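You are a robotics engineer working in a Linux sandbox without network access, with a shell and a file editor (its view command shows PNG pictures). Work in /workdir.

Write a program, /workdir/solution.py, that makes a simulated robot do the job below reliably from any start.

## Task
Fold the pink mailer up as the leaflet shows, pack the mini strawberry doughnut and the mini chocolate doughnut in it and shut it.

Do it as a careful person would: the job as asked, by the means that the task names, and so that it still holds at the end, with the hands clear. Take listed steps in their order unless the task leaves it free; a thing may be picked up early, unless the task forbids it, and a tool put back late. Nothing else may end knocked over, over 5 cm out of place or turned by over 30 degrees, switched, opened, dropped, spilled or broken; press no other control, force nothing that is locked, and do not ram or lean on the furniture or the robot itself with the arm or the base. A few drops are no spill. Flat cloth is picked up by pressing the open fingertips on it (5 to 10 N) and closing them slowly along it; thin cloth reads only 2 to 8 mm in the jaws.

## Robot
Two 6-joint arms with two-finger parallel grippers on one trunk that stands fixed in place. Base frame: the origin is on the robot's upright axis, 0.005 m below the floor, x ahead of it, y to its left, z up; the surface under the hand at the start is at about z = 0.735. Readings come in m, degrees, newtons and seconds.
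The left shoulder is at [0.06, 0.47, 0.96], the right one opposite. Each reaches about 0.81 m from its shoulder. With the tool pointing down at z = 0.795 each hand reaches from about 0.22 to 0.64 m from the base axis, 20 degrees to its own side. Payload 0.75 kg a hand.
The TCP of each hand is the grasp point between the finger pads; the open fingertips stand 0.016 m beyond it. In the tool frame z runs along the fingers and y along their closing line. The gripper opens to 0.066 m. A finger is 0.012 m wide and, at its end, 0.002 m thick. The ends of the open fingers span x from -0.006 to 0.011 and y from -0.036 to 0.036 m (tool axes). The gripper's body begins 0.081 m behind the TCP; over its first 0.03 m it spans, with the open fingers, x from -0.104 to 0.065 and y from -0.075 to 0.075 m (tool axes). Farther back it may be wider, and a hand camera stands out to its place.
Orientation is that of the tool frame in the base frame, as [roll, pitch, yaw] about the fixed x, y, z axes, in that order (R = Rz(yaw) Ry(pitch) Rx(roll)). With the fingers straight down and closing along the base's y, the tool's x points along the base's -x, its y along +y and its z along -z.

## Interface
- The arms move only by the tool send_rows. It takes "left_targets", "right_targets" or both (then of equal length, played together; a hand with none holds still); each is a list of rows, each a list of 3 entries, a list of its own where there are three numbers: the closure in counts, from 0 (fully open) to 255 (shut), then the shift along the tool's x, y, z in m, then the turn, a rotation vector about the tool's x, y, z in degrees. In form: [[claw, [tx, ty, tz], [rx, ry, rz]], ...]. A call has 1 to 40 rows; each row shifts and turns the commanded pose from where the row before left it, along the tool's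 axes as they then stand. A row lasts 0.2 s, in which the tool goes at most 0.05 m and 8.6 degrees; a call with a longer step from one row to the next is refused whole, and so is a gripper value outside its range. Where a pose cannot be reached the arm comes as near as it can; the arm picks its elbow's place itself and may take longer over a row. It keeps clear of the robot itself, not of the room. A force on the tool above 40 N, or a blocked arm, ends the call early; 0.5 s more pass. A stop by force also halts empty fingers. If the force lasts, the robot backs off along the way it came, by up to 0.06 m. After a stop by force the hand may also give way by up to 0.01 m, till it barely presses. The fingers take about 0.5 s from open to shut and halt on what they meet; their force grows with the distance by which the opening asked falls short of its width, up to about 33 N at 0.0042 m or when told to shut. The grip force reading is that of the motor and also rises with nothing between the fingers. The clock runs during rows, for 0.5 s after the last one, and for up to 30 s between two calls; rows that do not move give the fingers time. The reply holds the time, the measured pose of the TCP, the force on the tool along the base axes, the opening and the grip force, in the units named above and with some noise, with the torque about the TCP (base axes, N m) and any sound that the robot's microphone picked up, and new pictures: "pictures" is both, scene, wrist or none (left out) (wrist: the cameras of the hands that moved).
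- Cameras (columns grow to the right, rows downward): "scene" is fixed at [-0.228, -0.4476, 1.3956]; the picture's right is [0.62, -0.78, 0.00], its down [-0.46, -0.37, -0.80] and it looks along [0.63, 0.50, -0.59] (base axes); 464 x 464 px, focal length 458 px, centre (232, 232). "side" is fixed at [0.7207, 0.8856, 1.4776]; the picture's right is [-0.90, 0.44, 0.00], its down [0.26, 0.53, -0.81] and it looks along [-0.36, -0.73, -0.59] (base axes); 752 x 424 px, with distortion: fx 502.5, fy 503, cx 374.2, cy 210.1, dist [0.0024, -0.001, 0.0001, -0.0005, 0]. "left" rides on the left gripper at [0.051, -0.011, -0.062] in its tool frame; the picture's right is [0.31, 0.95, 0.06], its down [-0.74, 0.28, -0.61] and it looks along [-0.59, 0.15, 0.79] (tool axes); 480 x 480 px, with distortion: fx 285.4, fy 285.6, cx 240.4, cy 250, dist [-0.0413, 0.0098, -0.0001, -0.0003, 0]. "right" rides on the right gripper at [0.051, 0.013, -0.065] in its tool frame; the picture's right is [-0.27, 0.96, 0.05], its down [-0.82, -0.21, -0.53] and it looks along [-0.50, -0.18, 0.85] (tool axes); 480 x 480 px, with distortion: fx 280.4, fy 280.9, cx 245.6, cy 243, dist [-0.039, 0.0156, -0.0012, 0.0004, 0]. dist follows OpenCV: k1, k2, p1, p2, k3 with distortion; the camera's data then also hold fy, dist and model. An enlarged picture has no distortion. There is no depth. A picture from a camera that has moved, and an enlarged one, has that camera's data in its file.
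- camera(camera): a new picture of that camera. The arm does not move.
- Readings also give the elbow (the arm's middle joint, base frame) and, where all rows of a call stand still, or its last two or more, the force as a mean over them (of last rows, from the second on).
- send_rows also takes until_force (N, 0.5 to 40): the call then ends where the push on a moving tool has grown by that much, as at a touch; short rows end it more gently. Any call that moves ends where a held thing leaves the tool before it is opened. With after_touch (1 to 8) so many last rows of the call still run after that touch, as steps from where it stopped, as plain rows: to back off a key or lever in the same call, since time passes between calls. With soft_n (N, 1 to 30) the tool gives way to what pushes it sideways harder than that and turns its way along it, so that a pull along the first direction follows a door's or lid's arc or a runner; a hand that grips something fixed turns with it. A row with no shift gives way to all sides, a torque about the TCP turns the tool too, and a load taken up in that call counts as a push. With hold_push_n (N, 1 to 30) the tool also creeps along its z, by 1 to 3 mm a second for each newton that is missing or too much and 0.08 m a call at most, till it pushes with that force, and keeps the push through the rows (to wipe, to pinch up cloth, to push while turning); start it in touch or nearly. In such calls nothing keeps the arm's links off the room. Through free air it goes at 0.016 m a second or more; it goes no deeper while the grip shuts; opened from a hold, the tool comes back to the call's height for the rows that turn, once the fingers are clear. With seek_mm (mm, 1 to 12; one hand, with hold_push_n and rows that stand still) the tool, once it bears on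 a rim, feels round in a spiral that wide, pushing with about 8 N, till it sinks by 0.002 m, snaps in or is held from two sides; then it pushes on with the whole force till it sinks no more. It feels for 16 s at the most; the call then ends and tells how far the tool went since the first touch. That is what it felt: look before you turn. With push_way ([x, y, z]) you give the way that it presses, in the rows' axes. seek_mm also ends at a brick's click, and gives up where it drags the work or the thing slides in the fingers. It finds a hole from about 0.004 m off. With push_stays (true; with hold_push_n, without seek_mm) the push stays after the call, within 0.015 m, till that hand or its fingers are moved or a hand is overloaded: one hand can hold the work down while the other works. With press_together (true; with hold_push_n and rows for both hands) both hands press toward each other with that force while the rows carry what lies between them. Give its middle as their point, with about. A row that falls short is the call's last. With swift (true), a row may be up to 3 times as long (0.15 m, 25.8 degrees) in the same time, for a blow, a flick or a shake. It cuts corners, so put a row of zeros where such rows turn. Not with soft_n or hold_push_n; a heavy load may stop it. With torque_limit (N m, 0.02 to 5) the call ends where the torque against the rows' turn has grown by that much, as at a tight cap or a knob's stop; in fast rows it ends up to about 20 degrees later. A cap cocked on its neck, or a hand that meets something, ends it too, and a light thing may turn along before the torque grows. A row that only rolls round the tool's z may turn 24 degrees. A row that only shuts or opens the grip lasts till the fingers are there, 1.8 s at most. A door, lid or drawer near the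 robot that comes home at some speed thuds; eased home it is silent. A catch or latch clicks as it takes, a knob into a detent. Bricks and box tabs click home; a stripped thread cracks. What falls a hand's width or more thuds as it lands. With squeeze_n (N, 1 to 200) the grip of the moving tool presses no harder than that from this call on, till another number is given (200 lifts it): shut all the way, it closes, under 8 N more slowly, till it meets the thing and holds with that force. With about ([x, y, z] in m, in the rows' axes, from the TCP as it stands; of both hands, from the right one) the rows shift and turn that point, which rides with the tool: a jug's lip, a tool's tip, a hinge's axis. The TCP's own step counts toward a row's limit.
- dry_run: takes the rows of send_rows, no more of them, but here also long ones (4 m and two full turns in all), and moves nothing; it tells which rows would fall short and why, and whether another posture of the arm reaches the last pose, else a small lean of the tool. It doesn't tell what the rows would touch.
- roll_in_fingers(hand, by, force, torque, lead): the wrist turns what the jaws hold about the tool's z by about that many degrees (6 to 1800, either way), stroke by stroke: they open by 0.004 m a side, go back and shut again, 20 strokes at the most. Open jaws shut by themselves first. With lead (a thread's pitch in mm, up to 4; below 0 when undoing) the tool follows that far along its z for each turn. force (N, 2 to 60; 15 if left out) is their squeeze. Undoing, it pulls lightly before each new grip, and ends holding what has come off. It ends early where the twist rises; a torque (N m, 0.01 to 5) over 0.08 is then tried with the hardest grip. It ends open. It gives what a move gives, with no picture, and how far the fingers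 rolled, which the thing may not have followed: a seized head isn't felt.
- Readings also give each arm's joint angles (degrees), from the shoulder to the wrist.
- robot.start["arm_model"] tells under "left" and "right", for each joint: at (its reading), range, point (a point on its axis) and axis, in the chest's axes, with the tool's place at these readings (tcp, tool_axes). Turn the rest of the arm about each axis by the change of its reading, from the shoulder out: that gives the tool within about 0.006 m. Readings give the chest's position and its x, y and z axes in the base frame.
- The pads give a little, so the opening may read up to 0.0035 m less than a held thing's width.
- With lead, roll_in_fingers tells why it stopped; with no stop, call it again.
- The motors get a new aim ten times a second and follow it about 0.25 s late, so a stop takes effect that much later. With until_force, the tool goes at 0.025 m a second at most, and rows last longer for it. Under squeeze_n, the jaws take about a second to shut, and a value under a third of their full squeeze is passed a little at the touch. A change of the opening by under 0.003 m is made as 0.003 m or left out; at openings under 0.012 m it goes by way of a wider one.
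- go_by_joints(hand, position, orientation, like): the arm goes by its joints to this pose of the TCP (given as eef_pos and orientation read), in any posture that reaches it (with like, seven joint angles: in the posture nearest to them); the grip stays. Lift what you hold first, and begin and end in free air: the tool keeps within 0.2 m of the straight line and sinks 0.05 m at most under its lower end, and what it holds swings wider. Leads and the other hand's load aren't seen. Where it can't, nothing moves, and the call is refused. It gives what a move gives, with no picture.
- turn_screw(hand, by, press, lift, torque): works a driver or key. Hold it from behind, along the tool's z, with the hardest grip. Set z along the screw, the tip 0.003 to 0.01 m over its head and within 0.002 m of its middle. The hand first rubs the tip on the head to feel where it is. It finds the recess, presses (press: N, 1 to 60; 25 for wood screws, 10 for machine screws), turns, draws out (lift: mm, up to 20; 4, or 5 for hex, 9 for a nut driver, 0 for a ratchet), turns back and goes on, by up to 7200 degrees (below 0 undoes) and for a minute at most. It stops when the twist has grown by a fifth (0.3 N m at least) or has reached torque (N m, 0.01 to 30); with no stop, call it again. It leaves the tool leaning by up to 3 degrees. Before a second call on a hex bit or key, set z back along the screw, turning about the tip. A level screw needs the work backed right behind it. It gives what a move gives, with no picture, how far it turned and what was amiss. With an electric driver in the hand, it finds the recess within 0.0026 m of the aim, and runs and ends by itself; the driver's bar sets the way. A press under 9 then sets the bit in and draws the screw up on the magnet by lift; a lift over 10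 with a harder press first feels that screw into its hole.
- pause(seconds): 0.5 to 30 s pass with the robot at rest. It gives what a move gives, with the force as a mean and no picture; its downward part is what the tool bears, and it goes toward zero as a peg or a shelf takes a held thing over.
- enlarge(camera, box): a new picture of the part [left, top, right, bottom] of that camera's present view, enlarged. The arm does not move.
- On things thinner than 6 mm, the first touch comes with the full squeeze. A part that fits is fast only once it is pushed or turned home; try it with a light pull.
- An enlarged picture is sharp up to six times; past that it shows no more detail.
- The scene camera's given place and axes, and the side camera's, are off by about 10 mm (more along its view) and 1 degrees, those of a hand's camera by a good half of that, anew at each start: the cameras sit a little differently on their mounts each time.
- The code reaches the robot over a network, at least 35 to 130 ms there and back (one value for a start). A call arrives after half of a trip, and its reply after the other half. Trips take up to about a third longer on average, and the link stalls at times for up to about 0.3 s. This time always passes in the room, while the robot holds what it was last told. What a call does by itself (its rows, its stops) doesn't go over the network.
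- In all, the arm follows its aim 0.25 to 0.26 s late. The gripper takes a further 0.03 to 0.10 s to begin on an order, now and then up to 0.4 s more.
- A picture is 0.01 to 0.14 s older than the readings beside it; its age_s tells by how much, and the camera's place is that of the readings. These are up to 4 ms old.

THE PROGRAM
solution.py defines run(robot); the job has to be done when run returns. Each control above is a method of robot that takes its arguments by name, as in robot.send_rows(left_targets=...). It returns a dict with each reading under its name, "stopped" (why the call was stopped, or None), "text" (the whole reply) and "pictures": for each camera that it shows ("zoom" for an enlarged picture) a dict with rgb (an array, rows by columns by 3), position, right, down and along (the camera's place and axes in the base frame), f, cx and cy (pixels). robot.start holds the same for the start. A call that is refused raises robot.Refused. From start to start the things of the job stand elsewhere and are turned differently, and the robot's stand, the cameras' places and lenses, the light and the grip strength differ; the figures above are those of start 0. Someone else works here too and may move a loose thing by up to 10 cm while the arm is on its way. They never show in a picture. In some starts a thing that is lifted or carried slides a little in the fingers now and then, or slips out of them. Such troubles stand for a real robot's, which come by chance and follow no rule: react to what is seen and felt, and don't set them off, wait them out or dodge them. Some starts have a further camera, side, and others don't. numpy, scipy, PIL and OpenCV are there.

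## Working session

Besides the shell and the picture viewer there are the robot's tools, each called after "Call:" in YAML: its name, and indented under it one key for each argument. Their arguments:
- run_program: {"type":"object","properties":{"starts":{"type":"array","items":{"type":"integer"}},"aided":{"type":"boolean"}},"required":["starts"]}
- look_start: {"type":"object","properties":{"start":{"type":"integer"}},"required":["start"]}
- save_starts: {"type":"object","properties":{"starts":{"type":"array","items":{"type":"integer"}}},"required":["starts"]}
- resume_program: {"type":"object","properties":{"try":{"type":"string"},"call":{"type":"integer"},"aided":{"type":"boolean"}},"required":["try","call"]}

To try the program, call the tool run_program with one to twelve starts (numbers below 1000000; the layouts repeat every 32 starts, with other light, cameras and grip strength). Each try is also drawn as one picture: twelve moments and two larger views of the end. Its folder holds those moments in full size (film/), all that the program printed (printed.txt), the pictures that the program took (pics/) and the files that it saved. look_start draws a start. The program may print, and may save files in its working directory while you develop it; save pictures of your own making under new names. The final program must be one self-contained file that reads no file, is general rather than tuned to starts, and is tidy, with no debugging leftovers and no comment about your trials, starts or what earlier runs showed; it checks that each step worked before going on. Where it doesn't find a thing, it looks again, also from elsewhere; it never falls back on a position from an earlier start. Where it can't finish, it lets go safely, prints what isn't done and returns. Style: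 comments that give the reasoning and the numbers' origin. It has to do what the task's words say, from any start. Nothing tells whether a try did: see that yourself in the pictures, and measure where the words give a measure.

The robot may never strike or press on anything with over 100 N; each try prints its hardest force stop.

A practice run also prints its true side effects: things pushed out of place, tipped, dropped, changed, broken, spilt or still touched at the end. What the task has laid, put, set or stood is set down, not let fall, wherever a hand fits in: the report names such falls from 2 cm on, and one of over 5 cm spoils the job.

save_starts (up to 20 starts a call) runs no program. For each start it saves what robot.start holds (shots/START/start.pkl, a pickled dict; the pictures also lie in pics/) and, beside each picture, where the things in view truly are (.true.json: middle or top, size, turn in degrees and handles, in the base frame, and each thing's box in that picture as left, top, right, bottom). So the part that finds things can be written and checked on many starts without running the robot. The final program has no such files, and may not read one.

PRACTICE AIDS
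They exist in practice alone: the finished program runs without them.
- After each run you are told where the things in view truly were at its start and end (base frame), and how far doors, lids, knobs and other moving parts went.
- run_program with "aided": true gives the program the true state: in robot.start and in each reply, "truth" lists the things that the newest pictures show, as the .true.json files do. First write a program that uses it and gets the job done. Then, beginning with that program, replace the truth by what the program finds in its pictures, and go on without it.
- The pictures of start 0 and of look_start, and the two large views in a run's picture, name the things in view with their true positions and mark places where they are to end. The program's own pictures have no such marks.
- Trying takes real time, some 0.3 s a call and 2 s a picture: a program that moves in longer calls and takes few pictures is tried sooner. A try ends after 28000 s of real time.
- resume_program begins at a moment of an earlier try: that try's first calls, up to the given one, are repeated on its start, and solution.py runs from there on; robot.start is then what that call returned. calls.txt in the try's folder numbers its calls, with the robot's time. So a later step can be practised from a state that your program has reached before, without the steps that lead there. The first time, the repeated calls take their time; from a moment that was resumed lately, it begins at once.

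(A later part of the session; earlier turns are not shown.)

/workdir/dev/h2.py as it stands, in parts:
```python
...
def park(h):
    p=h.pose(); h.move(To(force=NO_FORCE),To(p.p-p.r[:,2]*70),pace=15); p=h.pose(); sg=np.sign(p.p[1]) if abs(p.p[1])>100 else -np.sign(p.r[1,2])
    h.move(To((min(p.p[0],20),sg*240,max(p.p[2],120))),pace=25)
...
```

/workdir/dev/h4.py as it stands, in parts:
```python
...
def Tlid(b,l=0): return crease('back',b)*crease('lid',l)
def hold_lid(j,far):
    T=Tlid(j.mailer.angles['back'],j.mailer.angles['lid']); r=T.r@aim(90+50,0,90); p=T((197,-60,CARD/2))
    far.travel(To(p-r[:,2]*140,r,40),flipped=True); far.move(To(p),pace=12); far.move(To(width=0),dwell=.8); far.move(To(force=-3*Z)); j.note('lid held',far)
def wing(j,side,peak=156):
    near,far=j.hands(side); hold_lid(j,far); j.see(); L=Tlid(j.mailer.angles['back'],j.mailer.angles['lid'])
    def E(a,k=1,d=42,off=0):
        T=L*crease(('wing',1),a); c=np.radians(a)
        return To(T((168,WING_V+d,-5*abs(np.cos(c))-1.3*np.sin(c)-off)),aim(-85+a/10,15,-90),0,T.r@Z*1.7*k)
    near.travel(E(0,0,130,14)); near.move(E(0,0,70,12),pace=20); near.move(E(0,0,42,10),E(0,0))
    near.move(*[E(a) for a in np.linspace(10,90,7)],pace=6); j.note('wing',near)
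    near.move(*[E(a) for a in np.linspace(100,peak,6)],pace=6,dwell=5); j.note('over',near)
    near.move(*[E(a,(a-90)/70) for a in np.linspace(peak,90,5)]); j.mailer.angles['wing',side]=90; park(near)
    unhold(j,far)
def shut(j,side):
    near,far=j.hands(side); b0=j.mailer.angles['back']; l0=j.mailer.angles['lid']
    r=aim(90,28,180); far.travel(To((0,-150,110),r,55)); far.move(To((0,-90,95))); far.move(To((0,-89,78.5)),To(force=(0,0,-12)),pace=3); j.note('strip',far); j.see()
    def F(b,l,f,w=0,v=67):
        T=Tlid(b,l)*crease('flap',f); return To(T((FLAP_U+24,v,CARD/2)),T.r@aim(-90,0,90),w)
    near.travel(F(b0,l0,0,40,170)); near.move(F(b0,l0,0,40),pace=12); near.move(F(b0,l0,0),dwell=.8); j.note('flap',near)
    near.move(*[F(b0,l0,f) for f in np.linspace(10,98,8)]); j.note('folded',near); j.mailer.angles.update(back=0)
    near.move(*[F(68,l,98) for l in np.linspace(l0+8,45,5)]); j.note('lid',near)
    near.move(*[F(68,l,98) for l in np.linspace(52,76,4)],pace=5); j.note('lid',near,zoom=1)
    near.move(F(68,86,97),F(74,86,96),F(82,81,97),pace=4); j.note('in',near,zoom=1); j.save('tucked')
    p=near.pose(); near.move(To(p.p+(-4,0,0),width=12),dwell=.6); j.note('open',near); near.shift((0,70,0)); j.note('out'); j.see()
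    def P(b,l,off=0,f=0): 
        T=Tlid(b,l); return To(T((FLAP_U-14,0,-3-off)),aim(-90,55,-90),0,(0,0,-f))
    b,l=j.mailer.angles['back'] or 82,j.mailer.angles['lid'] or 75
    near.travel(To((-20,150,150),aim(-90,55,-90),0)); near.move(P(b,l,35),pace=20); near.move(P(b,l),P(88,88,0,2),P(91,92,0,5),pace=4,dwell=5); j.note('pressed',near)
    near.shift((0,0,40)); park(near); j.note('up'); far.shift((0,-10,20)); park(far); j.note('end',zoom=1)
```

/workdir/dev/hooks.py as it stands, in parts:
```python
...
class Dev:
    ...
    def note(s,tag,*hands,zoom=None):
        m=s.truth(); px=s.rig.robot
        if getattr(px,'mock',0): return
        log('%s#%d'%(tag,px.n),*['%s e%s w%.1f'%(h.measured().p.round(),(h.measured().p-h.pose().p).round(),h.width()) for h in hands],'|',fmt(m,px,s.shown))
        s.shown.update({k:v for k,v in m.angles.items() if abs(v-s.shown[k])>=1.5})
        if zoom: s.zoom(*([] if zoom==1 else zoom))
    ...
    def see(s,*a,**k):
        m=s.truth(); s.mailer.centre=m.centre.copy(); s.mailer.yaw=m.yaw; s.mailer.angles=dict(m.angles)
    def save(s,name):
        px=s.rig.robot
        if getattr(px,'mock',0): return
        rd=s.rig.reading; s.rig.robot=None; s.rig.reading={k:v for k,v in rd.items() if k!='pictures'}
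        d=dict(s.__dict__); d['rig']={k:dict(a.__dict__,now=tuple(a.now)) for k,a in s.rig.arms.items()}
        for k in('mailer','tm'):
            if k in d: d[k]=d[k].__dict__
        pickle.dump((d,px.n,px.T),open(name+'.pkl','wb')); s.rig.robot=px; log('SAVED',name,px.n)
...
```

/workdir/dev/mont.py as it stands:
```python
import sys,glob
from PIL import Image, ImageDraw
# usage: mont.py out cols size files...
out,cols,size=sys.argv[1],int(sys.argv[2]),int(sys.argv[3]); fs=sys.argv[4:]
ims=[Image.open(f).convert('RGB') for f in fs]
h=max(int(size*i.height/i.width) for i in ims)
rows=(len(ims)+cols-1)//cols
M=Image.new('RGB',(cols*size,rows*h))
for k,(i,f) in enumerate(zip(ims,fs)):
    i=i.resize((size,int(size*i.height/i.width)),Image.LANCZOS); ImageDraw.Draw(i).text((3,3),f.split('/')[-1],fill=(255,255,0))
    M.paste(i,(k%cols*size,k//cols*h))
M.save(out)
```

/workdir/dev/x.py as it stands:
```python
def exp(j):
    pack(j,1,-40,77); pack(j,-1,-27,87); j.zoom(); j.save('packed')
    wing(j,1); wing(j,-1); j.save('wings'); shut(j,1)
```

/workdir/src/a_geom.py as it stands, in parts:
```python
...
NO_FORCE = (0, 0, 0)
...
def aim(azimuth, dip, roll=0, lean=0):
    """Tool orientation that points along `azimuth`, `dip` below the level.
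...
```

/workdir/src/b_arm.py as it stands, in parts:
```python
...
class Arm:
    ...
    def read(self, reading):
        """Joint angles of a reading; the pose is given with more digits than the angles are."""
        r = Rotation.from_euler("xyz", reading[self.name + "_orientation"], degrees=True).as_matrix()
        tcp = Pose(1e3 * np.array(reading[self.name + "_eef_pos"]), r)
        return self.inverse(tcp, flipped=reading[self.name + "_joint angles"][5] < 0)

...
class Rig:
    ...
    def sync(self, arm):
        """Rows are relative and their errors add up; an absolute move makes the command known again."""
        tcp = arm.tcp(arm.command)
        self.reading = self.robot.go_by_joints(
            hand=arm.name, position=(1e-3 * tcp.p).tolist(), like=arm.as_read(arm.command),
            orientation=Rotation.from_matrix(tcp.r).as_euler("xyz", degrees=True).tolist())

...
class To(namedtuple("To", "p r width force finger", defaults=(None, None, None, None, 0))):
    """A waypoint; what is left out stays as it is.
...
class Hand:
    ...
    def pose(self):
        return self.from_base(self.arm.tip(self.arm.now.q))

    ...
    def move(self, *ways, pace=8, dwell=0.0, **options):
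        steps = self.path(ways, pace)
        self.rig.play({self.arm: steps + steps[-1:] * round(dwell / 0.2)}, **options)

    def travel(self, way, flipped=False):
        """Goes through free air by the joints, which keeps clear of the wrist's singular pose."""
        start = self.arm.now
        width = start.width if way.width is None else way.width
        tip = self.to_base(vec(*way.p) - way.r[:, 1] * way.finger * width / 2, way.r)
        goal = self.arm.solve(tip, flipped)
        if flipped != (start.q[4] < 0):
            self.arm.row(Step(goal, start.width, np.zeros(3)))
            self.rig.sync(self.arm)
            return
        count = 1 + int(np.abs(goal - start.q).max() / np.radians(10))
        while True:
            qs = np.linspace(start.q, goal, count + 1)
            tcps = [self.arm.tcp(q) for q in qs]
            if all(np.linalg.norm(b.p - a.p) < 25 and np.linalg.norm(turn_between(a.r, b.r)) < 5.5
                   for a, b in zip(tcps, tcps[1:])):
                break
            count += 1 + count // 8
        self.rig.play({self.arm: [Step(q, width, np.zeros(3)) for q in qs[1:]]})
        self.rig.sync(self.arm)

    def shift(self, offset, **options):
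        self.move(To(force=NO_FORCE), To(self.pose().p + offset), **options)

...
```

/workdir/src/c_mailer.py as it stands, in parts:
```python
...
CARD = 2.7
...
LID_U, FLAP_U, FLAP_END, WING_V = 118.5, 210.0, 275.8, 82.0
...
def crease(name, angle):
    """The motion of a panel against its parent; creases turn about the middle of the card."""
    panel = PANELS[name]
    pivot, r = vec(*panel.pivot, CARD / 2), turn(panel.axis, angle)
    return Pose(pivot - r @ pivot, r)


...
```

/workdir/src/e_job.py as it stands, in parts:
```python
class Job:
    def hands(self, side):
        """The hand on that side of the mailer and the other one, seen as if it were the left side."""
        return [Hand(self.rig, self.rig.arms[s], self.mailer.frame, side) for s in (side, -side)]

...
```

Call:
resume_program:
  try: "048_start12"
  call: 357
  aided: true

```text
start 12: the program ran to its end; ended at 732 s after 85 calls; force stops 0; side effects: none; picture: runs/049_start12/film.png
truly, at the start (base frame, m): pink mailer middle [0.35, -0.019, 0.722], turned -85.0 degrees; mini strawberry doughnut middle [0.432, 0.297, 0.735], turned 90.0 degrees; pink mailer inside top [0.354, -0.019, 0.723], turned -85.0 degrees; mini chocolate doughnut middle [0.451, -0.253, 0.735], turned 1.0 degrees; pink mailer right outer wall middle [0.36, -0.148, 0.722], turned to -0.0 degrees (shut 90.0, open 0.0); pink mailer right front ear middle [0.278, -0.136, 0.722], turned to -0.0 degrees (shut 90.0, open 0.0); pink mailer right wall top middle [0.363, -0.186, 0.722], turned to -0.0 degrees (shut 90.0, open 0.0); pink mailer right inner wall middle [0.366, -0.224, 0.722], turned to -0.0 degrees (shut 90.0, open 0.0); pink mailer left inner wall middle [0.333, 0.186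, 0.722], turned to -0.0 degrees (shut 90.0, open 0.0); pink mailer left wall top middle [0.336, 0.148, 0.722], turned to -0.0 degrees (shut 90.0, open 0.0); pink mailer right back ear middle [0.44, -0.123, 0.722], turned to 0.0 degrees (shut 90.0, open 0.0); pink mailer left outer wall middle [0.339, 0.11, 0.722], turned to -0.0 degrees (shut 90.0, open 0.0); pink mailer front wall middle [0.267, -0.026, 0.722], turned to -0.0 degrees (shut 90.0, open 0.0); pink mailer left front ear middle [0.26, 0.085, 0.722], turned to -0.0 degrees (shut 90.0, open 0.0); pink mailer left back ear middle [0.422, 0.098, 0.722], turned to 0.0 degrees (shut 90.0, open 0.0); pink mailer back wall middle [0.433, -0.012, 0.722], turned to -0.0 degrees (shut 90.0, open 0.0)
truly, at the end (base frame, m): pink mailer middle [0.341, 0.061, 0.722], turned -119.0 degrees; mini strawberry doughnut middle [0.326, 0.02, 0.738], turned -19.0 degrees; pink mailer inside top [0.344, 0.059, 0.723], turned -119.0 degrees; mini chocolate doughnut middle [0.357, 0.081, 0.738], turned -28.0 degrees; pink mailer left lid wing middle [0.441, 0.101, 0.839], turned to 87.3 degrees (shut 90.0, open 0.0); pink mailer left wall top middle [0.385, 0.14, 0.793], turned to 94.3 degrees (shut 90.0, open 0.0); pink mailer right lid wing middle [0.369, -0.078, 0.829], turned to 1.3 degrees (shut 90.0, open 0.0); pink mailer left outer wall middle [0.386, 0.143, 0.758], turned to 89.6 degrees (shut 90.0, open 0.0); pink mailer left inner wall middle [0.383, 0.137, 0.758], turned to 85.1 degrees (shut 90.0, open 0.0); pink mailer left front ear middle [0.361, 0.153, 0.756], turned to 89.4 degrees (shut 90.0, open 0.0); pink mailer left back ear middle [0.42, 0.12, 0.761], turned to 89.6 degrees (shut 90.0, open 0.0);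 pink mailer tuck flap middle [0.448, 0.002, 0.901], turned to 0.0 degrees (shut 90.0, open 0.0); pink mailer lid middle [0.422, 0.016, 0.83], turned to -0.6 degrees (shut 90.0, open 0.0); pink mailer right back ear middle [0.333, -0.038, 0.761], turned to 89.7 degrees (shut 90.0, open 0.0); pink mailer front wall middle [0.299, 0.084, 0.757], turned to 89.5 degrees (shut 90.0, open 0.0); pink mailer right wall top middle [0.297, -0.018, 0.793], turned to 94.8 degrees (shut 90.0, open 0.0)
truly, parts that move: pink mailer right outer wall turns from 90 (shut) to 0 (open) degrees: -0 at the start, -0 to 90.5 on the way, 89.6 at the end; pink mailer right front ear turns from 90 (shut) to 0 (open) degrees: -0 at the start, -1.1 to 160.2 on the way, 89.4 at the end; pink mailer right wall top turns from 90 (shut) to 0 (open) degrees: -0 at the start, -0 to 99.9 on the way, 94.8 at the end; pink mailer right inner wall turns from 90 (shut) to 0 (open) degrees: -0 at the start, -0 to 100.5 on the way, 84.6 at the end; pink mailer left inner wall turns from 90 (shut) to 0 (open) degrees: -0 at the start, -0 to 85.1 on the way, 85.1 at the end; pink mailer left wall top turns from 90 (shut) to 0 (open) degrees: -0 at the start, -0 to 94.5 on the way, 94.3 at the end; pink mailer right back ear turns from 90 (shut) to 0 (open) degrees: 0 at the start, -1.1 to 160.4 on the way, 89.7 at the end; pink mailer left outer wall turns from 90 (shut) to 0 (open) degrees: -0 at the start, -0 to 89.6 on the way, 89.6 at the end
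```

```bash
cd /workdir && dev/last 4 400
```

```text
/workdir/runs/049_start12
picked#366 [107 240 6] e[1 -3 1] w56.0 | (386.1 -1.0 -1.8) 
in#371 [3 -40 13] e[-0 0 1] w56.0 | (386.2 -1.0 -1.7) 
nut [0.1 -39.9 0]
picked#383 [131 253 6] e[3 -2 1] w50.4 | (386.1 -1.0 -1.8) 
in#388 [4 -29 11] e[1 -2 2] w50.4 | (386.2 -0.9 -1.7) 
nut [0.1 39.9 0]
SAVED packed 395
lid held#401 [104 -60 140] e[0 0 -0] w2.0 | (385.2 0.7 -3.1) tilt2 
wing#408 [54 83 128] e[-0 -1 -1] w0.0 | (382.8 -0.5 -2.0) tilt2 Lw=92
over#411 [73 48 120] e[1 1 -1] w0.0 | (384.4 0.4 -3.1) tilt4 lid=2 Lw=151
free#419 | (380.6 0.9 -3.4) Lw=89
lid held#425 [105 -59 145] e[3 1 4] w0.0 | (376.7 -6.0 -6.6) tilt3 lid=0
wing#431 [53 83 129] e[-1 -2 1] w0.0 | (346.1 45.0 -27.1) tilt10 
over#434 [76 48 121] e[5 2 -0] w0.0 | (350.1 54.3 -27.5) tilt10 
free#442 | (340.9 61.1 -28.9) 
SAVED wings 442
solve:151 < travel:288 < shut:670 < exp:686 Trouble('the right hand cannot reach [268 -70 830] (joints [63 22 140 -178 44 -0])')
```

```bash
cd /workdir && ls runs/049_start12/pics | tail -32 | tr '\n' ' '; sed -n '415,428p' runs/049_start12/calls.txt | cut -c1-150; ls runs/049_start12/film
```

```text
451_scene.json 451_scene.png 452_side.json 452_side.png 458_scene.json 458_scene.png 459_side.json 459_side.png 461_scene.json 461_scene.png 462_side.json 462_side.png 469_scene.json 469_scene.png 470_side.json 470_side.png 475_scene.json 475_scene.png 476_side.json 476_side.png 481_scene.json 481_scene.png 482_side.json 482_side.png 484_scene.json 484_scene.png 485_side.json 485_side.png 492_scene.json 492_scene.png 493_side.json 493_side.png 415 679.1 s send_rows
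416 681.2 s send_rows
417 683.5 s send_rows
418 683.7 s camera
419 683.8 s camera
420 689.4 s go_by_joints
421 692.8 s send_rows
422 694.6 s send_rows
423 695.8 s send_rows
424 696.0 s camera
425 696.1 s camera
426 701.8 s go_by_joints
427 703.4 s send_rows
428 705.5 s send_rows
00_381s.png
01_425s.png
02_480s.png
03_541s.png
04_577s.png
05_599s.png
06_627s.png
07_647s.png
08_670s.png
09_696s.png
10_718s.png
11_732s.png
```

```bash
cd /workdir && python3 dev/mont.py pics/m.png 3 520 runs/049_start12/pics/{451_scene,475_scene,476_side}.png
```

```text
(no output)
```

View /workdir/pics/m.png

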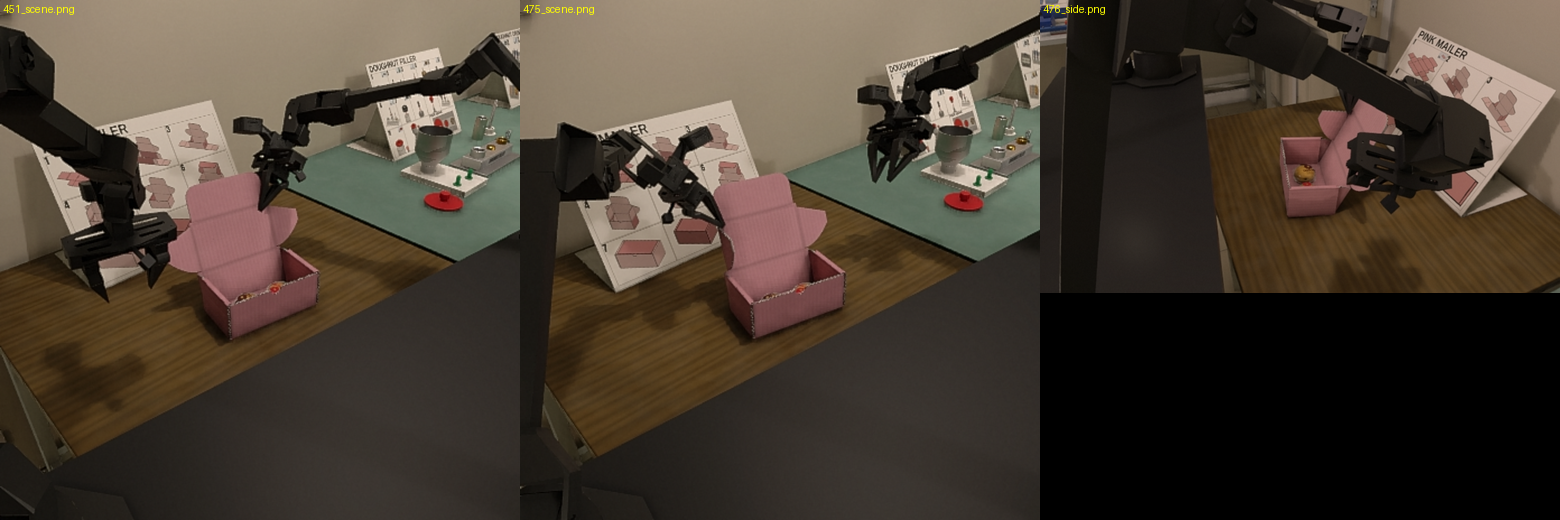

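```bash
cd /workdir && python3 - <<'E'
s=open('src/b_arm.py').read()
s=s.replace('''            self.rig.sync(self.arm)
            return
''','''            self.rig.sync(self.arm)
            self.move(To(width=width))
            return
''')
open('src/b_arm.py','w').write(s)
s=open('dev/h4.py').read()
s=s.replace("far.move(To(force=-3*Z)); ","T=crease('back',4)*far.pose(); far.move(To(T.p,T.r)); ").replace("def wing(j,side,peak=156)","def wing(j,side,peak=163)")
open('dev/h4.py','w').write(s)
E
sed -i '/pack(j,1/d' dev/x.py; (cat dev/h[234].py dev/x.py; echo "def run(robot): dev_run(exp,robot,12,'049_start12/packed')") | dev/mk
```

```text
(no output)
```

Call:
resume_program:
  try: "049_start12"
  call: 395
  aided: true

```text
start 12: the program ran to its end; ended at 818 s after 103 calls; force stops 0; side effects: none; picture: runs/050_start12/film.png
truly, at the start (base frame, m): pink mailer middle [0.35, -0.019, 0.722], turned -85.0 degrees; mini strawberry doughnut middle [0.432, 0.297, 0.735], turned 90.0 degrees; pink mailer inside top [0.354, -0.019, 0.723], turned -85.0 degrees; mini chocolate doughnut middle [0.451, -0.253, 0.735], turned 1.0 degrees; pink mailer right outer wall middle [0.36, -0.148, 0.722], turned to -0.0 degrees (shut 90.0, open 0.0); pink mailer right front ear middle [0.278, -0.136, 0.722], turned to -0.0 degrees (shut 90.0, open 0.0); pink mailer right wall top middle [0.363, -0.186, 0.722], turned to -0.0 degrees (shut 90.0, open 0.0); pink mailer right inner wall middle [0.366, -0.224, 0.722], turned to -0.0 degrees (shut 90.0, open 0.0); pink mailer left inner wall middle [0.333, 0.186, 0.722], turned to -0.0 degrees (shut 90.0, open 0.0); pink mailer left wall top middle [0.336, 0.148, 0.722], turned to -0.0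 degrees (shut 90.0, open 0.0); pink mailer right back ear middle [0.44, -0.123, 0.722], turned to 0.0 degrees (shut 90.0, open 0.0); pink mailer left outer wall middle [0.339, 0.11, 0.722], turned to -0.0 degrees (shut 90.0, open 0.0); pink mailer front wall middle [0.267, -0.026, 0.722], turned to -0.0 degrees (shut 90.0, open 0.0); pink mailer left front ear middle [0.26, 0.085, 0.722], turned to -0.0 degrees (shut 90.0, open 0.0); pink mailer left back ear middle [0.422, 0.098, 0.722], turned to 0.0 degrees (shut 90.0, open 0.0); pink mailer back wall middle [0.433, -0.012, 0.722], turned to -0.0 degrees (shut 90.0, open 0.0)
truly, at the end (base frame, m): pink mailer middle [0.395, -0.012, 0.722], turned -107.0 degrees; mini strawberry doughnut middle [0.382, -0.052, 0.738], turned -7.0 degrees; mini chocolate doughnut middle [0.402, 0.012, 0.738], turned -18.0 degrees; pink mailer right wall top middle [0.369, -0.099, 0.793], turned to 95.0 degrees (shut 90.0, open 0.0); pink mailer right lid wing middle [0.418, -0.1, 0.82], turned to 100.1 degrees (shut 90.0, open 0.0); pink mailer right back ear middle [0.414, -0.112, 0.762], turned to 89.7 degrees (shut 90.0, open 0.0); pink mailer right outer wall middle [0.368, -0.102, 0.758], turned to 89.6 degrees (shut 90.0, open 0.0); pink mailer right inner wall middle [0.37, -0.095, 0.758], turned to 84.4 degrees (shut 90.0, open 0.0); pink mailer left wall top middle [0.421, 0.074, 0.793], turned to 93.7 degrees (shut 90.0, open 0.0); pink mailer left front ear middle [0.395, 0.082, 0.756], turned to 89.4 degrees (shut 90.0, open 0.0); pink mailer left outer wall middle [0.422, 0.077, 0.758], turned to 89.6 degrees (shut 90.0, open 0.0); pink mailer left inner wall middle [0.42, 0.071, 0.758], turned to 85.7 degrees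 (shut 90.0, open 0.0); pink mailer tuck flap middle [0.423, -0.02, 0.88], turned to 59.1 degrees (shut 90.0, open 0.0); pink mailer left lid wing middle [0.463, 0.05, 0.82], turned to 97.3 degrees (shut 90.0, open 0.0); pink mailer lid middle [0.464, -0.033, 0.827], turned to 45.5 degrees (shut 90.0, open 0.0); pink mailer left back ear middle [0.466, 0.061, 0.762], turned to 89.3 degrees (shut 90.0, open 0.0)
truly, parts that move: pink mailer right outer wall turns from 90 (shut) to 0 (open) degrees: -0 at the start, -0 to 89.6 on the way, 89.6 at the end; pink mailer right front ear turns from 90 (shut) to 0 (open) degrees: -0 at the start, -0 to -0 on the way, -0 at the end; pink mailer right wall top turns from 90 (shut) to 0 (open) degrees: -0 at the start, -0 to 95.1 on the way, 95 at the end; pink mailer right inner wall turns from 90 (shut) to 0 (open) degrees: -0 at the start, -0 to 85.1 on the way, 84.4 at the end; pink mailer left inner wall turns from 90 (shut) to 0 (open) degrees: -0 at the start, -0 to 85.7 on the way, 85.7 at the end; pink mailer left wall top turns from 90 (shut) to 0 (open) degrees: -0 at the start, -0 to 94.3 on the way, 93.7 at the end; pink mailer right back ear turns from 90 (shut) to 0 (open) degrees: 0 at the start, 0 to 89.7 on the way, 89.7 at the end; pink mailer left outer wall turns from 90 (shut) to 0 (open) degrees: -0 at the start, -0 to 90.1 on the way, 89.6 at the end
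```

```bash
cd /workdir && dev/last 4 400
```

```text
/workdir/runs/050_start12
lid held#402 [96 -59 144] e[2 1 1] w1.7 | (382.6 2.3 -3.5) tilt1 lid=2
wing#409 [53 84 127] e[1 -1 -1] w0.0 | (378.7 1.1 -1.7) tilt1 Lw=92
over#412 [77 44 121] e[3 1 1] w0.0 | (382.0 1.3 -3.1) tilt1 Lw=166
free#420 | (382.1 1.1 -3.2) Lw=98
lid held#427 [94 -60 144] e[1 0 0] w1.7 | (379.3 3.0 -3.2) tilt1 lid=4
wing#434 [49 84 127] e[1 -1 -0] w0.0 | (375.6 6.3 -5.7) back=69 Rw=90
over#437 [74 45 120] e[3 1 -0] w0.0 | (377.9 5.2 -4.1) Rw=170
free#445 | (378.0 5.1 -4.2) lid=1 Rw=100
SAVED wings 445
strip#451 [-2 -88 78] e[-2 1 -1] w54.9 | (378.0 5.0 -4.2) 
flap#457 [114 67 176] e[1 0 -0] w1.7 | (378.1 4.6 -4.2) 
folded#460 [81 66 160] e[-0 -1 1] w2.0 | (378.6 4.6 -4.6) lid=4 flap=95
lid#463 [19 67 142] e[2 -0 3] w1.7 | (377.5 4.5 -4.8) lid=39 flap=100
lid#466 [-11 67 101] e[0 -0 1] w2.0 | (378.9 4.0 -5.4) lid=74 flap=97
in#471 [-20 67 88] e[14 0 13] w2.8 | (376.3 5.0 -4.2) lid=79 flap=102
SAVED tucked 473
open#476 [-28 68 87] e[10 1 12] w12.3 | (377.2 4.4 -4.7) lid=72 flap=90 Lt=94 Li=86
out#479 | (377.0 4.4 -4.7) lid=44 flap=59
!! shut:683 left card 0 flap/rail
pressed#486 [-34 4 67] e[-2 4 -6] w0.0 | (395.0 -12.4 -16.9) tilt1 back=60 lid=46 Rw=110
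!! shut:684 left card 0 flap/rail
up#491 | (394.8 -12.7 -16.8) tilt1 
end#496 | (395.0 -12.0 -16.8) Rw=100
```

View /workdir/pics/m.png

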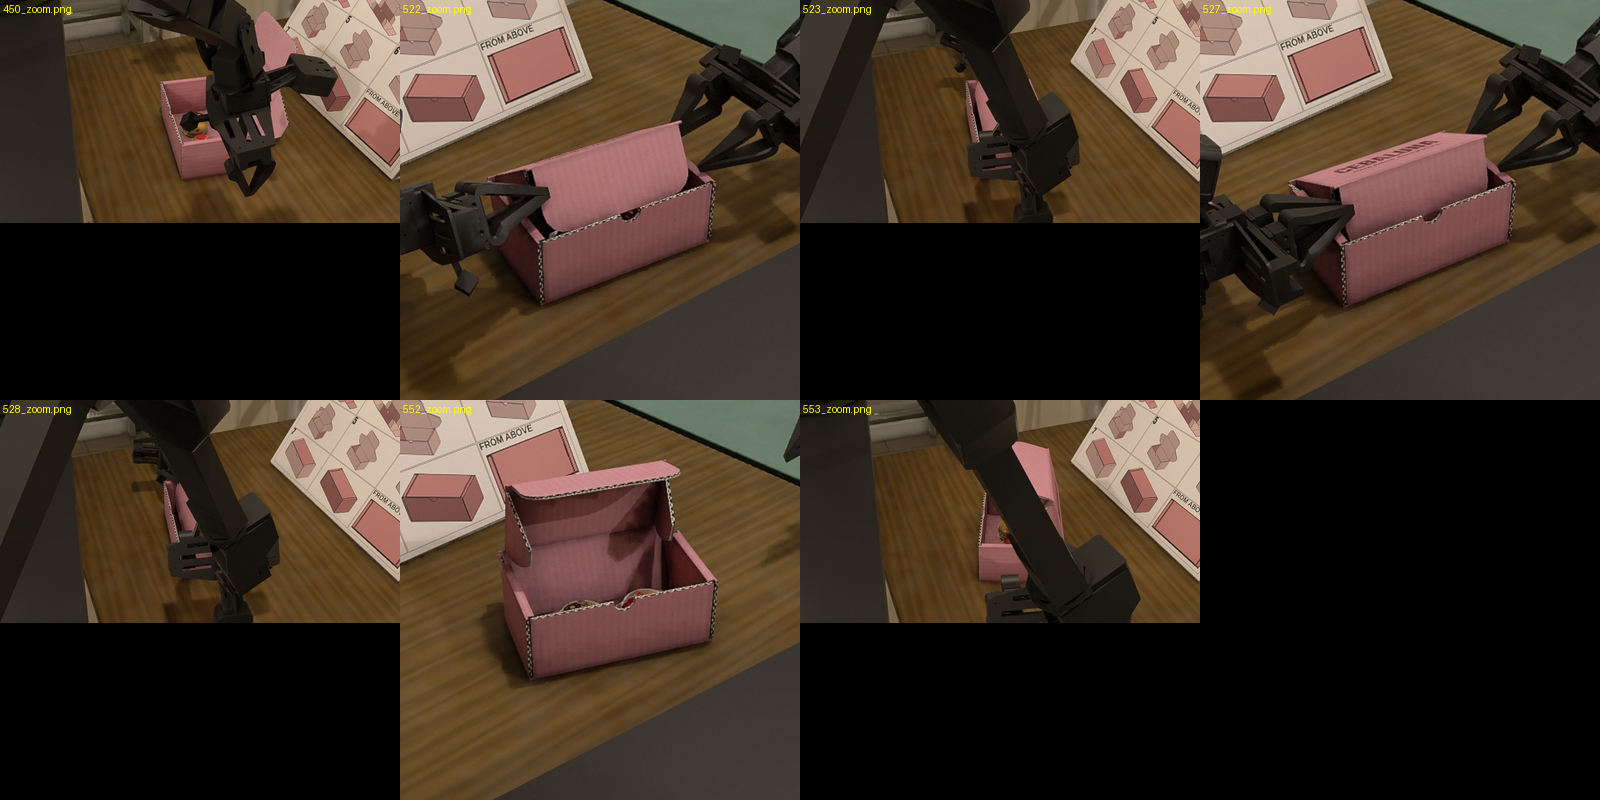

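```bash
cd /workdir && python3 - <<'E'
s=open('dev/h4.py').read()
s=s[:s.index('def shut')]+'''def strip(j,far):
    r=aim(90,28,180); far.travel(To((0,-150,110),r,55)); far.move(To((0,-90,95))); far.move(To((0,-89,78.5)),To(force=(0,0,-12)),pace=3); j.note('strip',far); j.see()
def shut(j,side):
    near,far=j.hands(side); b0=j.mailer.angles['back']; l0=j.mailer.angles['lid']
    strip(j,far)
    def F(b,l,f,w=0,back=0,force=NO_FORCE):
        T=Tlid(b,l)*crease('flap',f); r=T.r@aim(-90+10,0,90); return To(T((FLAP_U+22,69,CARD/2))-back*r[:,2],r,w,force)
    near.travel(F(b0,l0,0,40,100)); near.move(F(b0,l0,0,40),pace=12); near.move(F(b0,l0,0),dwell=.8); j.note('flap',near)
    near.move(*[F(b0,l0,f) for f in np.linspace(10,98,8)]); j.note('folded',near); j.mailer.angles.update(back=0)
    near.move(*[F(68,l,98) for l in np.linspace(l0+8,45,5)]); j.note('lid',near)
    near.move(*[F(68,l,98) for l in np.linspace(52,76,4)],pace=5); j.note('lid',near)
    near.move(F(76,76,98,force=-2*X),F(88,68,103,force=-3*X),pace=4,dwell=3); j.note('in',near)
    near.move(F(88,71,103,force=(-2,0,-5))); j.note('rim',near,zoom=1); j.save('tucked'); j.mailer.angles.update(back=86,lid=70,flap=100)
    far.shift((0,-10,20)); j.note('let go',near)
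    def P(b,l,off=0,f=NO_FORCE): 
        T=Tlid(b,l); return To(T((FLAP_U-14,-10,-3-off)),aim(90,50,90),0,f)
    far.move(To((0,-120,150)),pace=20); far.travel(P(86,70,40)); far.move(P(86,70,5)); far.move(P(86,71,0,-2*Z),pace=3); j.note('touch',far)
    p=near.pose(); near.move(To(force=NO_FORCE),To(p.p+(-4,0,2),width=12),dwell=.6); near.shift(-p.r[:,2]*80); j.note('out',far)
    far.move(P(88,88,0,-2*Z),P(89,91,0,-4*Z),pace=4); j.note('down',far)
    strip(j,j.hands(-side)[1])
    far.move(P(90,92,0,(-3,0,-6)),dwell=6); j.note('pressed',far)
    far.shift((0,0,40)); park(far); j.note('up'); near.shift((0,10,20)); park(near); j.note('end',zoom=1)
'''
open('dev/h4.py','w').write(s)
E
echo 'def exp(j): shut(j,1)' > dev/x.py; (cat dev/h[234].py dev/x.py; echo "def run(robot): dev_run(exp,robot,12,'050_start12/wings')") | dev/mk
```

```text
(no output)
```

Call:
resume_program:
  try: "050_start12"
  call: 445
  aided: true

```text
start 12: the program ran to its end; ended at 836 s after 67 calls; force stops 0; side effects: none; picture: runs/051_start12/film.png
truly, at the start (base frame, m): pink mailer middle [0.35, -0.019, 0.722], turned -85.0 degrees; mini strawberry doughnut middle [0.432, 0.297, 0.735], turned 90.0 degrees; pink mailer inside top [0.354, -0.019, 0.723], turned -85.0 degrees; mini chocolate doughnut middle [0.451, -0.253, 0.735], turned 1.0 degrees; pink mailer right outer wall middle [0.36, -0.148, 0.722], turned to -0.0 degrees (shut 90.0, open 0.0); pink mailer right front ear middle [0.278, -0.136, 0.722], turned to -0.0 degrees (shut 90.0, open 0.0); pink mailer right wall top middle [0.363, -0.186, 0.722], turned to -0.0 degrees (shut 90.0, open 0.0); pink mailer right inner wall middle [0.366, -0.224, 0.722], turned to -0.0 degrees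 (shut 90.0, open 0.0); pink mailer left inner wall middle [0.333, 0.186, 0.722], turned to -0.0 degrees (shut 90.0, open 0.0); pink mailer left wall top middle [0.336, 0.148, 0.722], turned to -0.0 degrees (shut 90.0, open 0.0); pink mailer right back ear middle [0.44, -0.123, 0.722], turned to 0.0 degrees (shut 90.0, open 0.0); pink mailer left outer wall middle [0.339, 0.11, 0.722], turned to -0.0 degrees (shut 90.0, open 0.0); pink mailer front wall middle [0.267, -0.026, 0.722], turned to -0.0 degrees (shut 90.0, open 0.0); pink mailer left front ear middle [0.26, 0.085, 0.722], turned to -0.0 degrees (shut 90.0, open 0.0); pink mailer left back ear middle [0.422, 0.098, 0.722], turned to 0.0 degrees (shut 90.0, open 0.0); pink mailer back wall middle [0.433, -0.012, 0.722], turned to -0.0 degrees (shut 90.0, open 0.0)
truly, at the end (base frame, m): pink mailer middle [0.364, 0.006, 0.722], turned -97.0 degrees; pink mailer left wall top middle [0.375, 0.096, 0.793], turned to 86.1 degrees (shut 90.0, open 0.0); pink mailer left outer wall middle [0.375, 0.099, 0.758], turned to 89.6 degrees (shut 90.0, open 0.0); pink mailer right wall top middle [0.353, -0.083, 0.793], turned to 82.2 degrees (shut 90.0, open 0.0); pink mailer left inner wall middle [0.374, 0.092, 0.759], turned to 93.3 degrees (shut 90.0, open 0.0); pink mailer right outer wall middle [0.353, -0.087, 0.758], turned to 89.7 degrees (shut 90.0, open 0.0); pink mailer right inner wall middle [0.353, -0.08, 0.759], turned to 97.2 degrees (shut 90.0, open 0.0); pink mailer right lid wing middle [0.357, -0.072, 0.765], turned to 97.9 degrees (shut 90.0, open 0.0); pink mailer lid middle [0.364, 0.006, 0.791], turned to 91.5 degrees (shut 90.0, open 0.0); pink mailer back wall middle [0.41, 0.001, 0.758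], turned to 91.0 degrees (shut 90.0, open 0.0); pink mailer tuck flap middle [0.319, 0.012, 0.757], turned to 88.1 degrees (shut 90.0, open 0.0); pink mailer front wall middle [0.316, 0.012, 0.757], turned to 89.3 degrees (shut 90.0, open 0.0); leaflet middle [0.73, 0.043, 0.853], turned -82.0 degrees
truly, parts that move: pink mailer right outer wall turns from 90 (shut) to 0 (open) degrees: -0 at the start, -0 to 90.3 on the way, 89.7 at the end; pink mailer right front ear turns from 90 (shut) to 0 (open) degrees: -0 at the start, -0 to -0 on the way, -0 at the end; pink mailer right wall top turns from 90 (shut) to 0 (open) degrees: -0 at the start, -0 to 94.8 on the way, 82.2 at the end; pink mailer right inner wall turns from 90 (shut) to 0 (open) degrees: -0 at the start, -0 to 97.2 on the way, 97.2 at the end; pink mailer left inner wall turns from 90 (shut) to 0 (open) degrees: -0 at the start, -0 to 97.4 on the way, 93.3 at the end; pink mailer left wall top turns from 90 (shut) to 0 (open) degrees: -0 at the start, -0 to 94.3 on the way, 86.1 at the end; pink mailer right back ear turns from 90 (shut) to 0 (open) degrees: 0 at the start, 0 to 91 on the way, 89.4 at the end; pink mailer left outer wall turns from 90 (shut) to 0 (open) degrees: -0 at the start, -0 to 90.3 on the way, 89.6 at the end
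```

```bash
cd /workdir && dev/last 4 400
```

```text
/workdir/runs/051_start12
strip#451 [-1 -89 78] e[-1 -0 -1] w55.2 | (380.4 5.2 -4.0) Rw=98
flap#457 [113 69 174] e[1 0 0] w1.7 | (380.4 5.2 -4.0) 
folded#460 [83 69 160] e[0 -0 1] w2.0 | (381.1 5.4 -4.3) back=67 lid=5 flap=94
lid#463 [19 69 141] e[-0 0 1] w2.0 | (381.7 5.4 -4.6) back=69 lid=44
lid#466 [-10 70 101] e[1 1 -0] w2.0 | (382.4 5.5 -5.2) lid=75
in#469 [-38 71 86] e[-0 2 -2] w2.5 | (372.4 9.5 -0.8) tilt3 back=74 lid=83 Lw=103 Lt=93 Li=86 Rbe=91
rim#472 [-39 72 84] e[-0 3 0] w2.5 | (372.3 9.9 -0.9) tilt3 Lw=105
SAVED tucked 474
let go#477 [-39 71 83] e[-1 2 0] w2.5 | (368.3 8.2 -2.8) tilt3 flap=97 Rbe=89 Rt=92 Ri=87
touch#484 [-17 -11 103] e[1 -1 -3] w0.0 | (365.2 6.7 -4.0) tilt3 
out#488 [-16 -11 103] e[1 -1 -3] w0.0 | (364.4 5.6 -5.3) flap=88 Lw=98
down#491 [-23 -8 90] e[5 2 14] w0.0 | (363.3 8.4 -5.6) back=76 lid=92 flap=84 Lt=90 Li=89 Rt=90 Ri=89
strip#497 [-1 -89 78] e[-1 0 -1] w54.9 | (367.3 7.1 -4.9) back=90 flap=88 Lt=86 Li=94 Rt=82 Ri=97
pressed#500 [-36 -11 72] e[-5 -1 -2] w0.0 | (364.0 6.3 -6.8) 
up#505 | (363.9 6.3 -6.8) 
end#510 | (363.9 6.3 -6.8) 
```

View /workdir/pics/m.png

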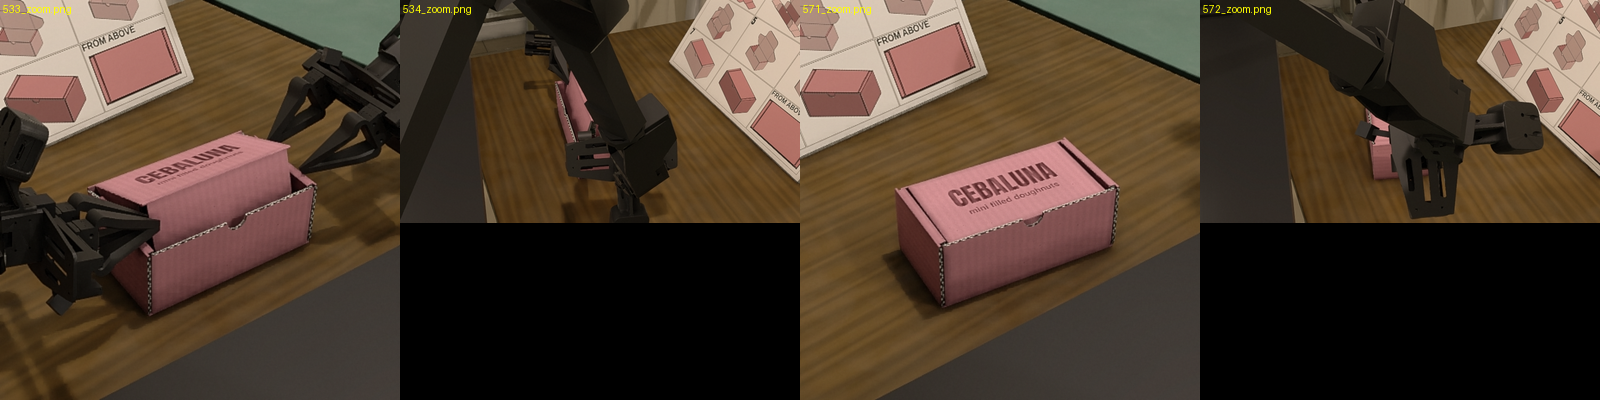

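```bash
cd /workdir
mkdir -p keep && cp -r src dev/h[234].py keep/
```

```text
(no output)
```

```bash
cd /workdir && sed -n '1,200p' dev/calfit.py | grep -v '^half\|^ *(' | cut -c1-230; cat dev/calmodel.py | cut -c1-230; python3 - <<'E'
import pickle,numpy as np
np.set_printoptions(suppress=True,precision=2,linewidth=200)
st=pickle.load(open('shots/5/start.pkl','rb'))
print({k:v for k,v in st['pictures']['left'].items() if k!='rgb'}); print(list(st['pictures']['scene'])); print([k for k in st])
A=[]
for s in range(32):
    st=pickle.load(open(f'shots/{s}/start.pkl','rb')); A.append(np.r_[st['left_eef_pos'],st['right_eef_pos'],st['chest position'],'side' in st['pictures'],st['pictures']['left']['f'],st['pictures']['left']['rgb'].shape[0]])
print(np.min(A,0),np.max(A,0),sep='\n')
E
```

```text
exec(open('dev/kin.py').read()); exec(open('dev/lib1.py').read())
import sys
from scipy.optimize import least_squares
from scipy.ndimage import map_coordinates, gaussian_filter1d
np.set_printoptions(suppress=True,linewidth=200,precision=1)
OUT=np.array(half+[(u,-v) for u,v in half[:0:-1]])/1000
pts=[];tan=[]
for a,b in zip(OUT,np.roll(OUT,-1,0)):
    L=np.linalg.norm(b-a); n=int(L/0.004)
    for i in range(n): pts.append([*(a+(b-a)*(i+.5)/n),0.0014]); tan.append([*((b-a)/L),0])
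pts=np.array(pts);tan=np.array(tan); nor=np.stack([-tan[:,1],tan[:,0],tan[:,2]],1)
def project(c,Rc,pc,P):
    d=(P-pc)@Rc; z=np.maximum(d[:,2],1e-3); x=d[:,0]/z;y=d[:,1]/z; k=c.get('dist',np.zeros(5)); r=np.minimum(x*x+y*y,4); g=1+k[0]*r+k[1]*r*r
    return np.stack([(x*g+2*k[2]*x*y+k[3]*(r+2*x*x))*c['f']+c['cx']-.5,(y*g+k[2]*(r+2*y*y)+2*k[3]*x*y)*c.get('fy',c['f'])+c['cy']-.5],1)
def fit(c,C,Rm):
    im=cv2.GaussianBlur(c['rgb'].astype('f4'),(0,0),0.8)+4
    mag=np.log(im[...,0]*im[...,2]/im[...,1]**2); dark=cv2.dilate((im.max(2)<48).astype('u1'),np.ones((5,5)))
    pink=((mag>0.1)&(im[...,0]>70)).astype('f4')
    R0=np.column_stack([c['right'],c['down'],c['along']]); p0=c['position']
    P=C+pts@Rm.T; N=nor@Rm.T
    pose=lambda x:(Rot.from_rotvec(x[3:]).as_matrix()@R0,p0+x[:3])
    x=np.zeros(6)
    for rad in(45,35,25,15,8,4,3,3):
        p=project(c,*pose(x),P); t=project(c,*pose(x),P+tan@Rm.T*1e-3)-p; n=np.stack([t[:,1],-t[:,0]],1); n/=np.linalg.norm(n,axis=1)[:,None]
        n*=np.sign(((project(c,*pose(x),P+N*1e-3)-p)*n).sum(1))[:,None]
        s=np.arange(-rad-2,rad+2.1,.25); S=p[:,None]+n[:,None]*s[None,:,None]
        src=pink if rad>5 else np.log(im[...,2])*0+im[...,2]/100
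        pf=map_coordinates(src,[S[...,1],S[...,0]],order=1,mode='nearest'); g=-gaussian_filter1d(pf,4,axis=1,order=1)
        k=np.argmax(g*(1-0.3*np.abs(s)/rad*(rad>5)),1); i=np.arange(len(k)); T=S[i,k]
        ok=(g[i,k]>(0.05 if rad>5 else 0.012))&(T.min(1)>3)&(T.max(1)<476)
        T2=T+n*6; ok&=map_coordinates(dark,[T2[:,1],T2[:,0]],order=0,mode='nearest')==0
        f=lambda x:np.r_[((project(c,*pose(x),P[ok])-T[ok])*n[ok]).sum(1),x[:3]/0.01*(rad>5)*rad/5,x[3:]/0.1*(rad>5)]
        r=least_squares(f,x,loss='cauchy',f_scale=rad/6); x=r.x
    cov=np.linalg.inv(r.jac.T@r.jac)*0.3**2
    return pose(x),x,ok.sum(),np.median(np.abs(r.fun)),np.sqrt(np.diag(cov)),(P[ok],T[ok],n[ok])
if __name__=='__main__':
  for run in sys.argv[1:]:
    st,log=pickle.load(open(f'runs/{run}/cal.pkl','rb'))
    TT={t['name']:t for t in st['truth']}; m=TT['pink mailer']
    d=np.array(TT['pink mailer left inner wall']['handles'][0])-TT['pink mailer right inner wall']['handles'][0]
    C=np.array(m['centre']); Rm=Rz(np.arctan2(-d[0],d[1])); res=[]
    for h,q0,q,r in log:
        if h not in r['pictures']: continue
        c=r['pictures'][h]; (Rc,pc),x,n,e,sd,obs=fit(c,C,Rm)
        res.append((h,q0,q,q_meas(h,r),{k:v for k,v in c.items() if k!='rgb'},Rc,pc,n,e,sd,obs))
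        tcp=np.array(r[h+'_eef_pos']); dt=pc+Rot.from_rotvec(x[3:]).apply(tcp-c['position'])-tcp
        if len(res)%3==0: print(h,np.degrees(q).round(),'dtcp',dt*1e3,'rot',np.degrees(x[3:]),n,'%.2f'%e,sd[:3]*1e3)
    pickle.dump(res,open(f'runs/{run}/fit.pkl','wb'))
exec(open('dev/kin.py').read()); exec(open('dev/lib1.py').read())
import sys
from scipy.optimize import least_squares
np.set_printoptions(suppress=True,linewidth=200,precision=2)
def chain(h,q):
    A=[];O=[]
    R=Rz(q[0]); s=shoulder(h); A+=[R[:,2],R[:,1]]; O+=[s,s]
    R=R@Ry(q[1]); e=s+R@UP; A.append(R[:,1]);O.append(e); c1=s+R@[0.02,0,0.226]
    R=R@Ry(q[2]); w=e+R[:,2]*L2; A.append(R[:,2]);O.append(w); c2=e+R[:,2]*.106; c3=e+R[:,2]*.251
    R=R@Rz(q[3]); A.append(R[:,1]);O.append(w)
    R=R@Ry(q[4]); A.append(R[:,2]);O.append(w); c4=w+R[:,2]*.07
    R=R@Rz(q[5]); c5=w+R@[-0.025,0,0.11]
    return A,O,[(0.79,c1,1),(0.32,c2,2),(0.41,c3,3),(0.2,c4,4),(0.6,c5,5)]
def grav(h,q):
    A,O,M=chain(h,q)
    return np.array([sum(np.cross(c-O[j],[0,0,-9.81*m])@A[j] for m,c,k in M if k>=j) for j in range(6)])
for run in sys.argv[1:]:
  res=pickle.load(open(f'runs/{run}/fit.pkl','rb'))
  for H in HANDS:
    D=[r for r in res if r[0]==H and r[7]>120]
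    G=[grav(H,r[3]) for r in D]
    def f(x,use):
        out=[]
        for r,g in zip(D,G):
            h,q0,qc,q,c,Rc,pc=r[:7]
            p,R=fk(h,q); Rm=R.T@np.column_stack([c['right'],c['down'],c['along']]); pm=R.T@(c['position']-p)
            qq=q+np.radians(x[:6]+use[0]*x[12:18]*g+use[1]*x[18:24]*np.tanh(g/0.02)+use[2]*x[24:30]*np.tanh((qc-q0)/0.02))
            p,R=fk(h,qq); p=p+use[3]*x[30:33]/1e3
            p=p+R@(pm+x[6:9]/1e3); R=R@Rot.from_rotvec(x[9:12],degrees=True).as_matrix()@Rm
            if use[4]: R=Rot.from_rotvec(x[33:36],degrees=True).as_matrix()@R
            out.append(np.r_[(p-pc)*1e3,Rot.from_matrix(R@Rc.T).as_rotvec(degrees=True)*3])
        return np.r_[np.ravel(out),x*0.1]
    print(run,H,len(D))
    for use in([0,0,0,0,0],[0,0,0,1,0],[0,0,0,1,1],[1,0,0,1,0],[0,1,0,1,0],[1,1,1,1,0],[1,1,1,1,1]):
        r=least_squares(f,np.zeros(36),args=(use,),loss='soft_l1'); e=r.fun[:-36].reshape(-1,6)
        print(' ',use,np.median(np.abs(e),0)*1.48, r.x[np.abs(r.x)>1e-6] if use in([0,0,0,0,0],[1,1,1,1,0],[0,0,0,1,1]) else '')
{'position': array([0.4 , 0.24, 1.02]), 'right': array([-0.19,  0.98, -0.02]), 'down': array([0.77, 0.16, 0.62]), 'along': array([ 0.61,  0.11, -0.78]), 'f': 305.4, 'cx': 247.8, 'cy': 236.3, 'fy': 305.7, 'dist': array([-0.08,  0.02, -0.  ,  0.  ,  0.  ]), 'model': 'radial', 'age_s': 0.053}
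['position', 'right', 'down', 'along', 'f', 'cx', 'cy', 'age_s', 'rgb']
['stopped', 'text', 't', 'left_eef_pos', 'left_orientation', 'left_ft_force', 'left_moment', 'left_width', 'left_gripper_force', 'left_joint angles', 'left_elbow', 'right_eef_pos', 'right_orientation', 'right_ft_force', 'right_moment', 'right_width', 'right_gripper_force', 'right_joint angles', 'right_elbow', 'chest position', 'chest axes', 'pictures', 'arm_model']
[  0.27   0.01   0.92   0.25  -0.72   0.97  -0.    -0.     0.96   1.   260.3  480.  ]
[  0.45   0.66   1.07   0.44  -0.     1.07   0.     0.     0.96   1.   342.5  480.  ]
```

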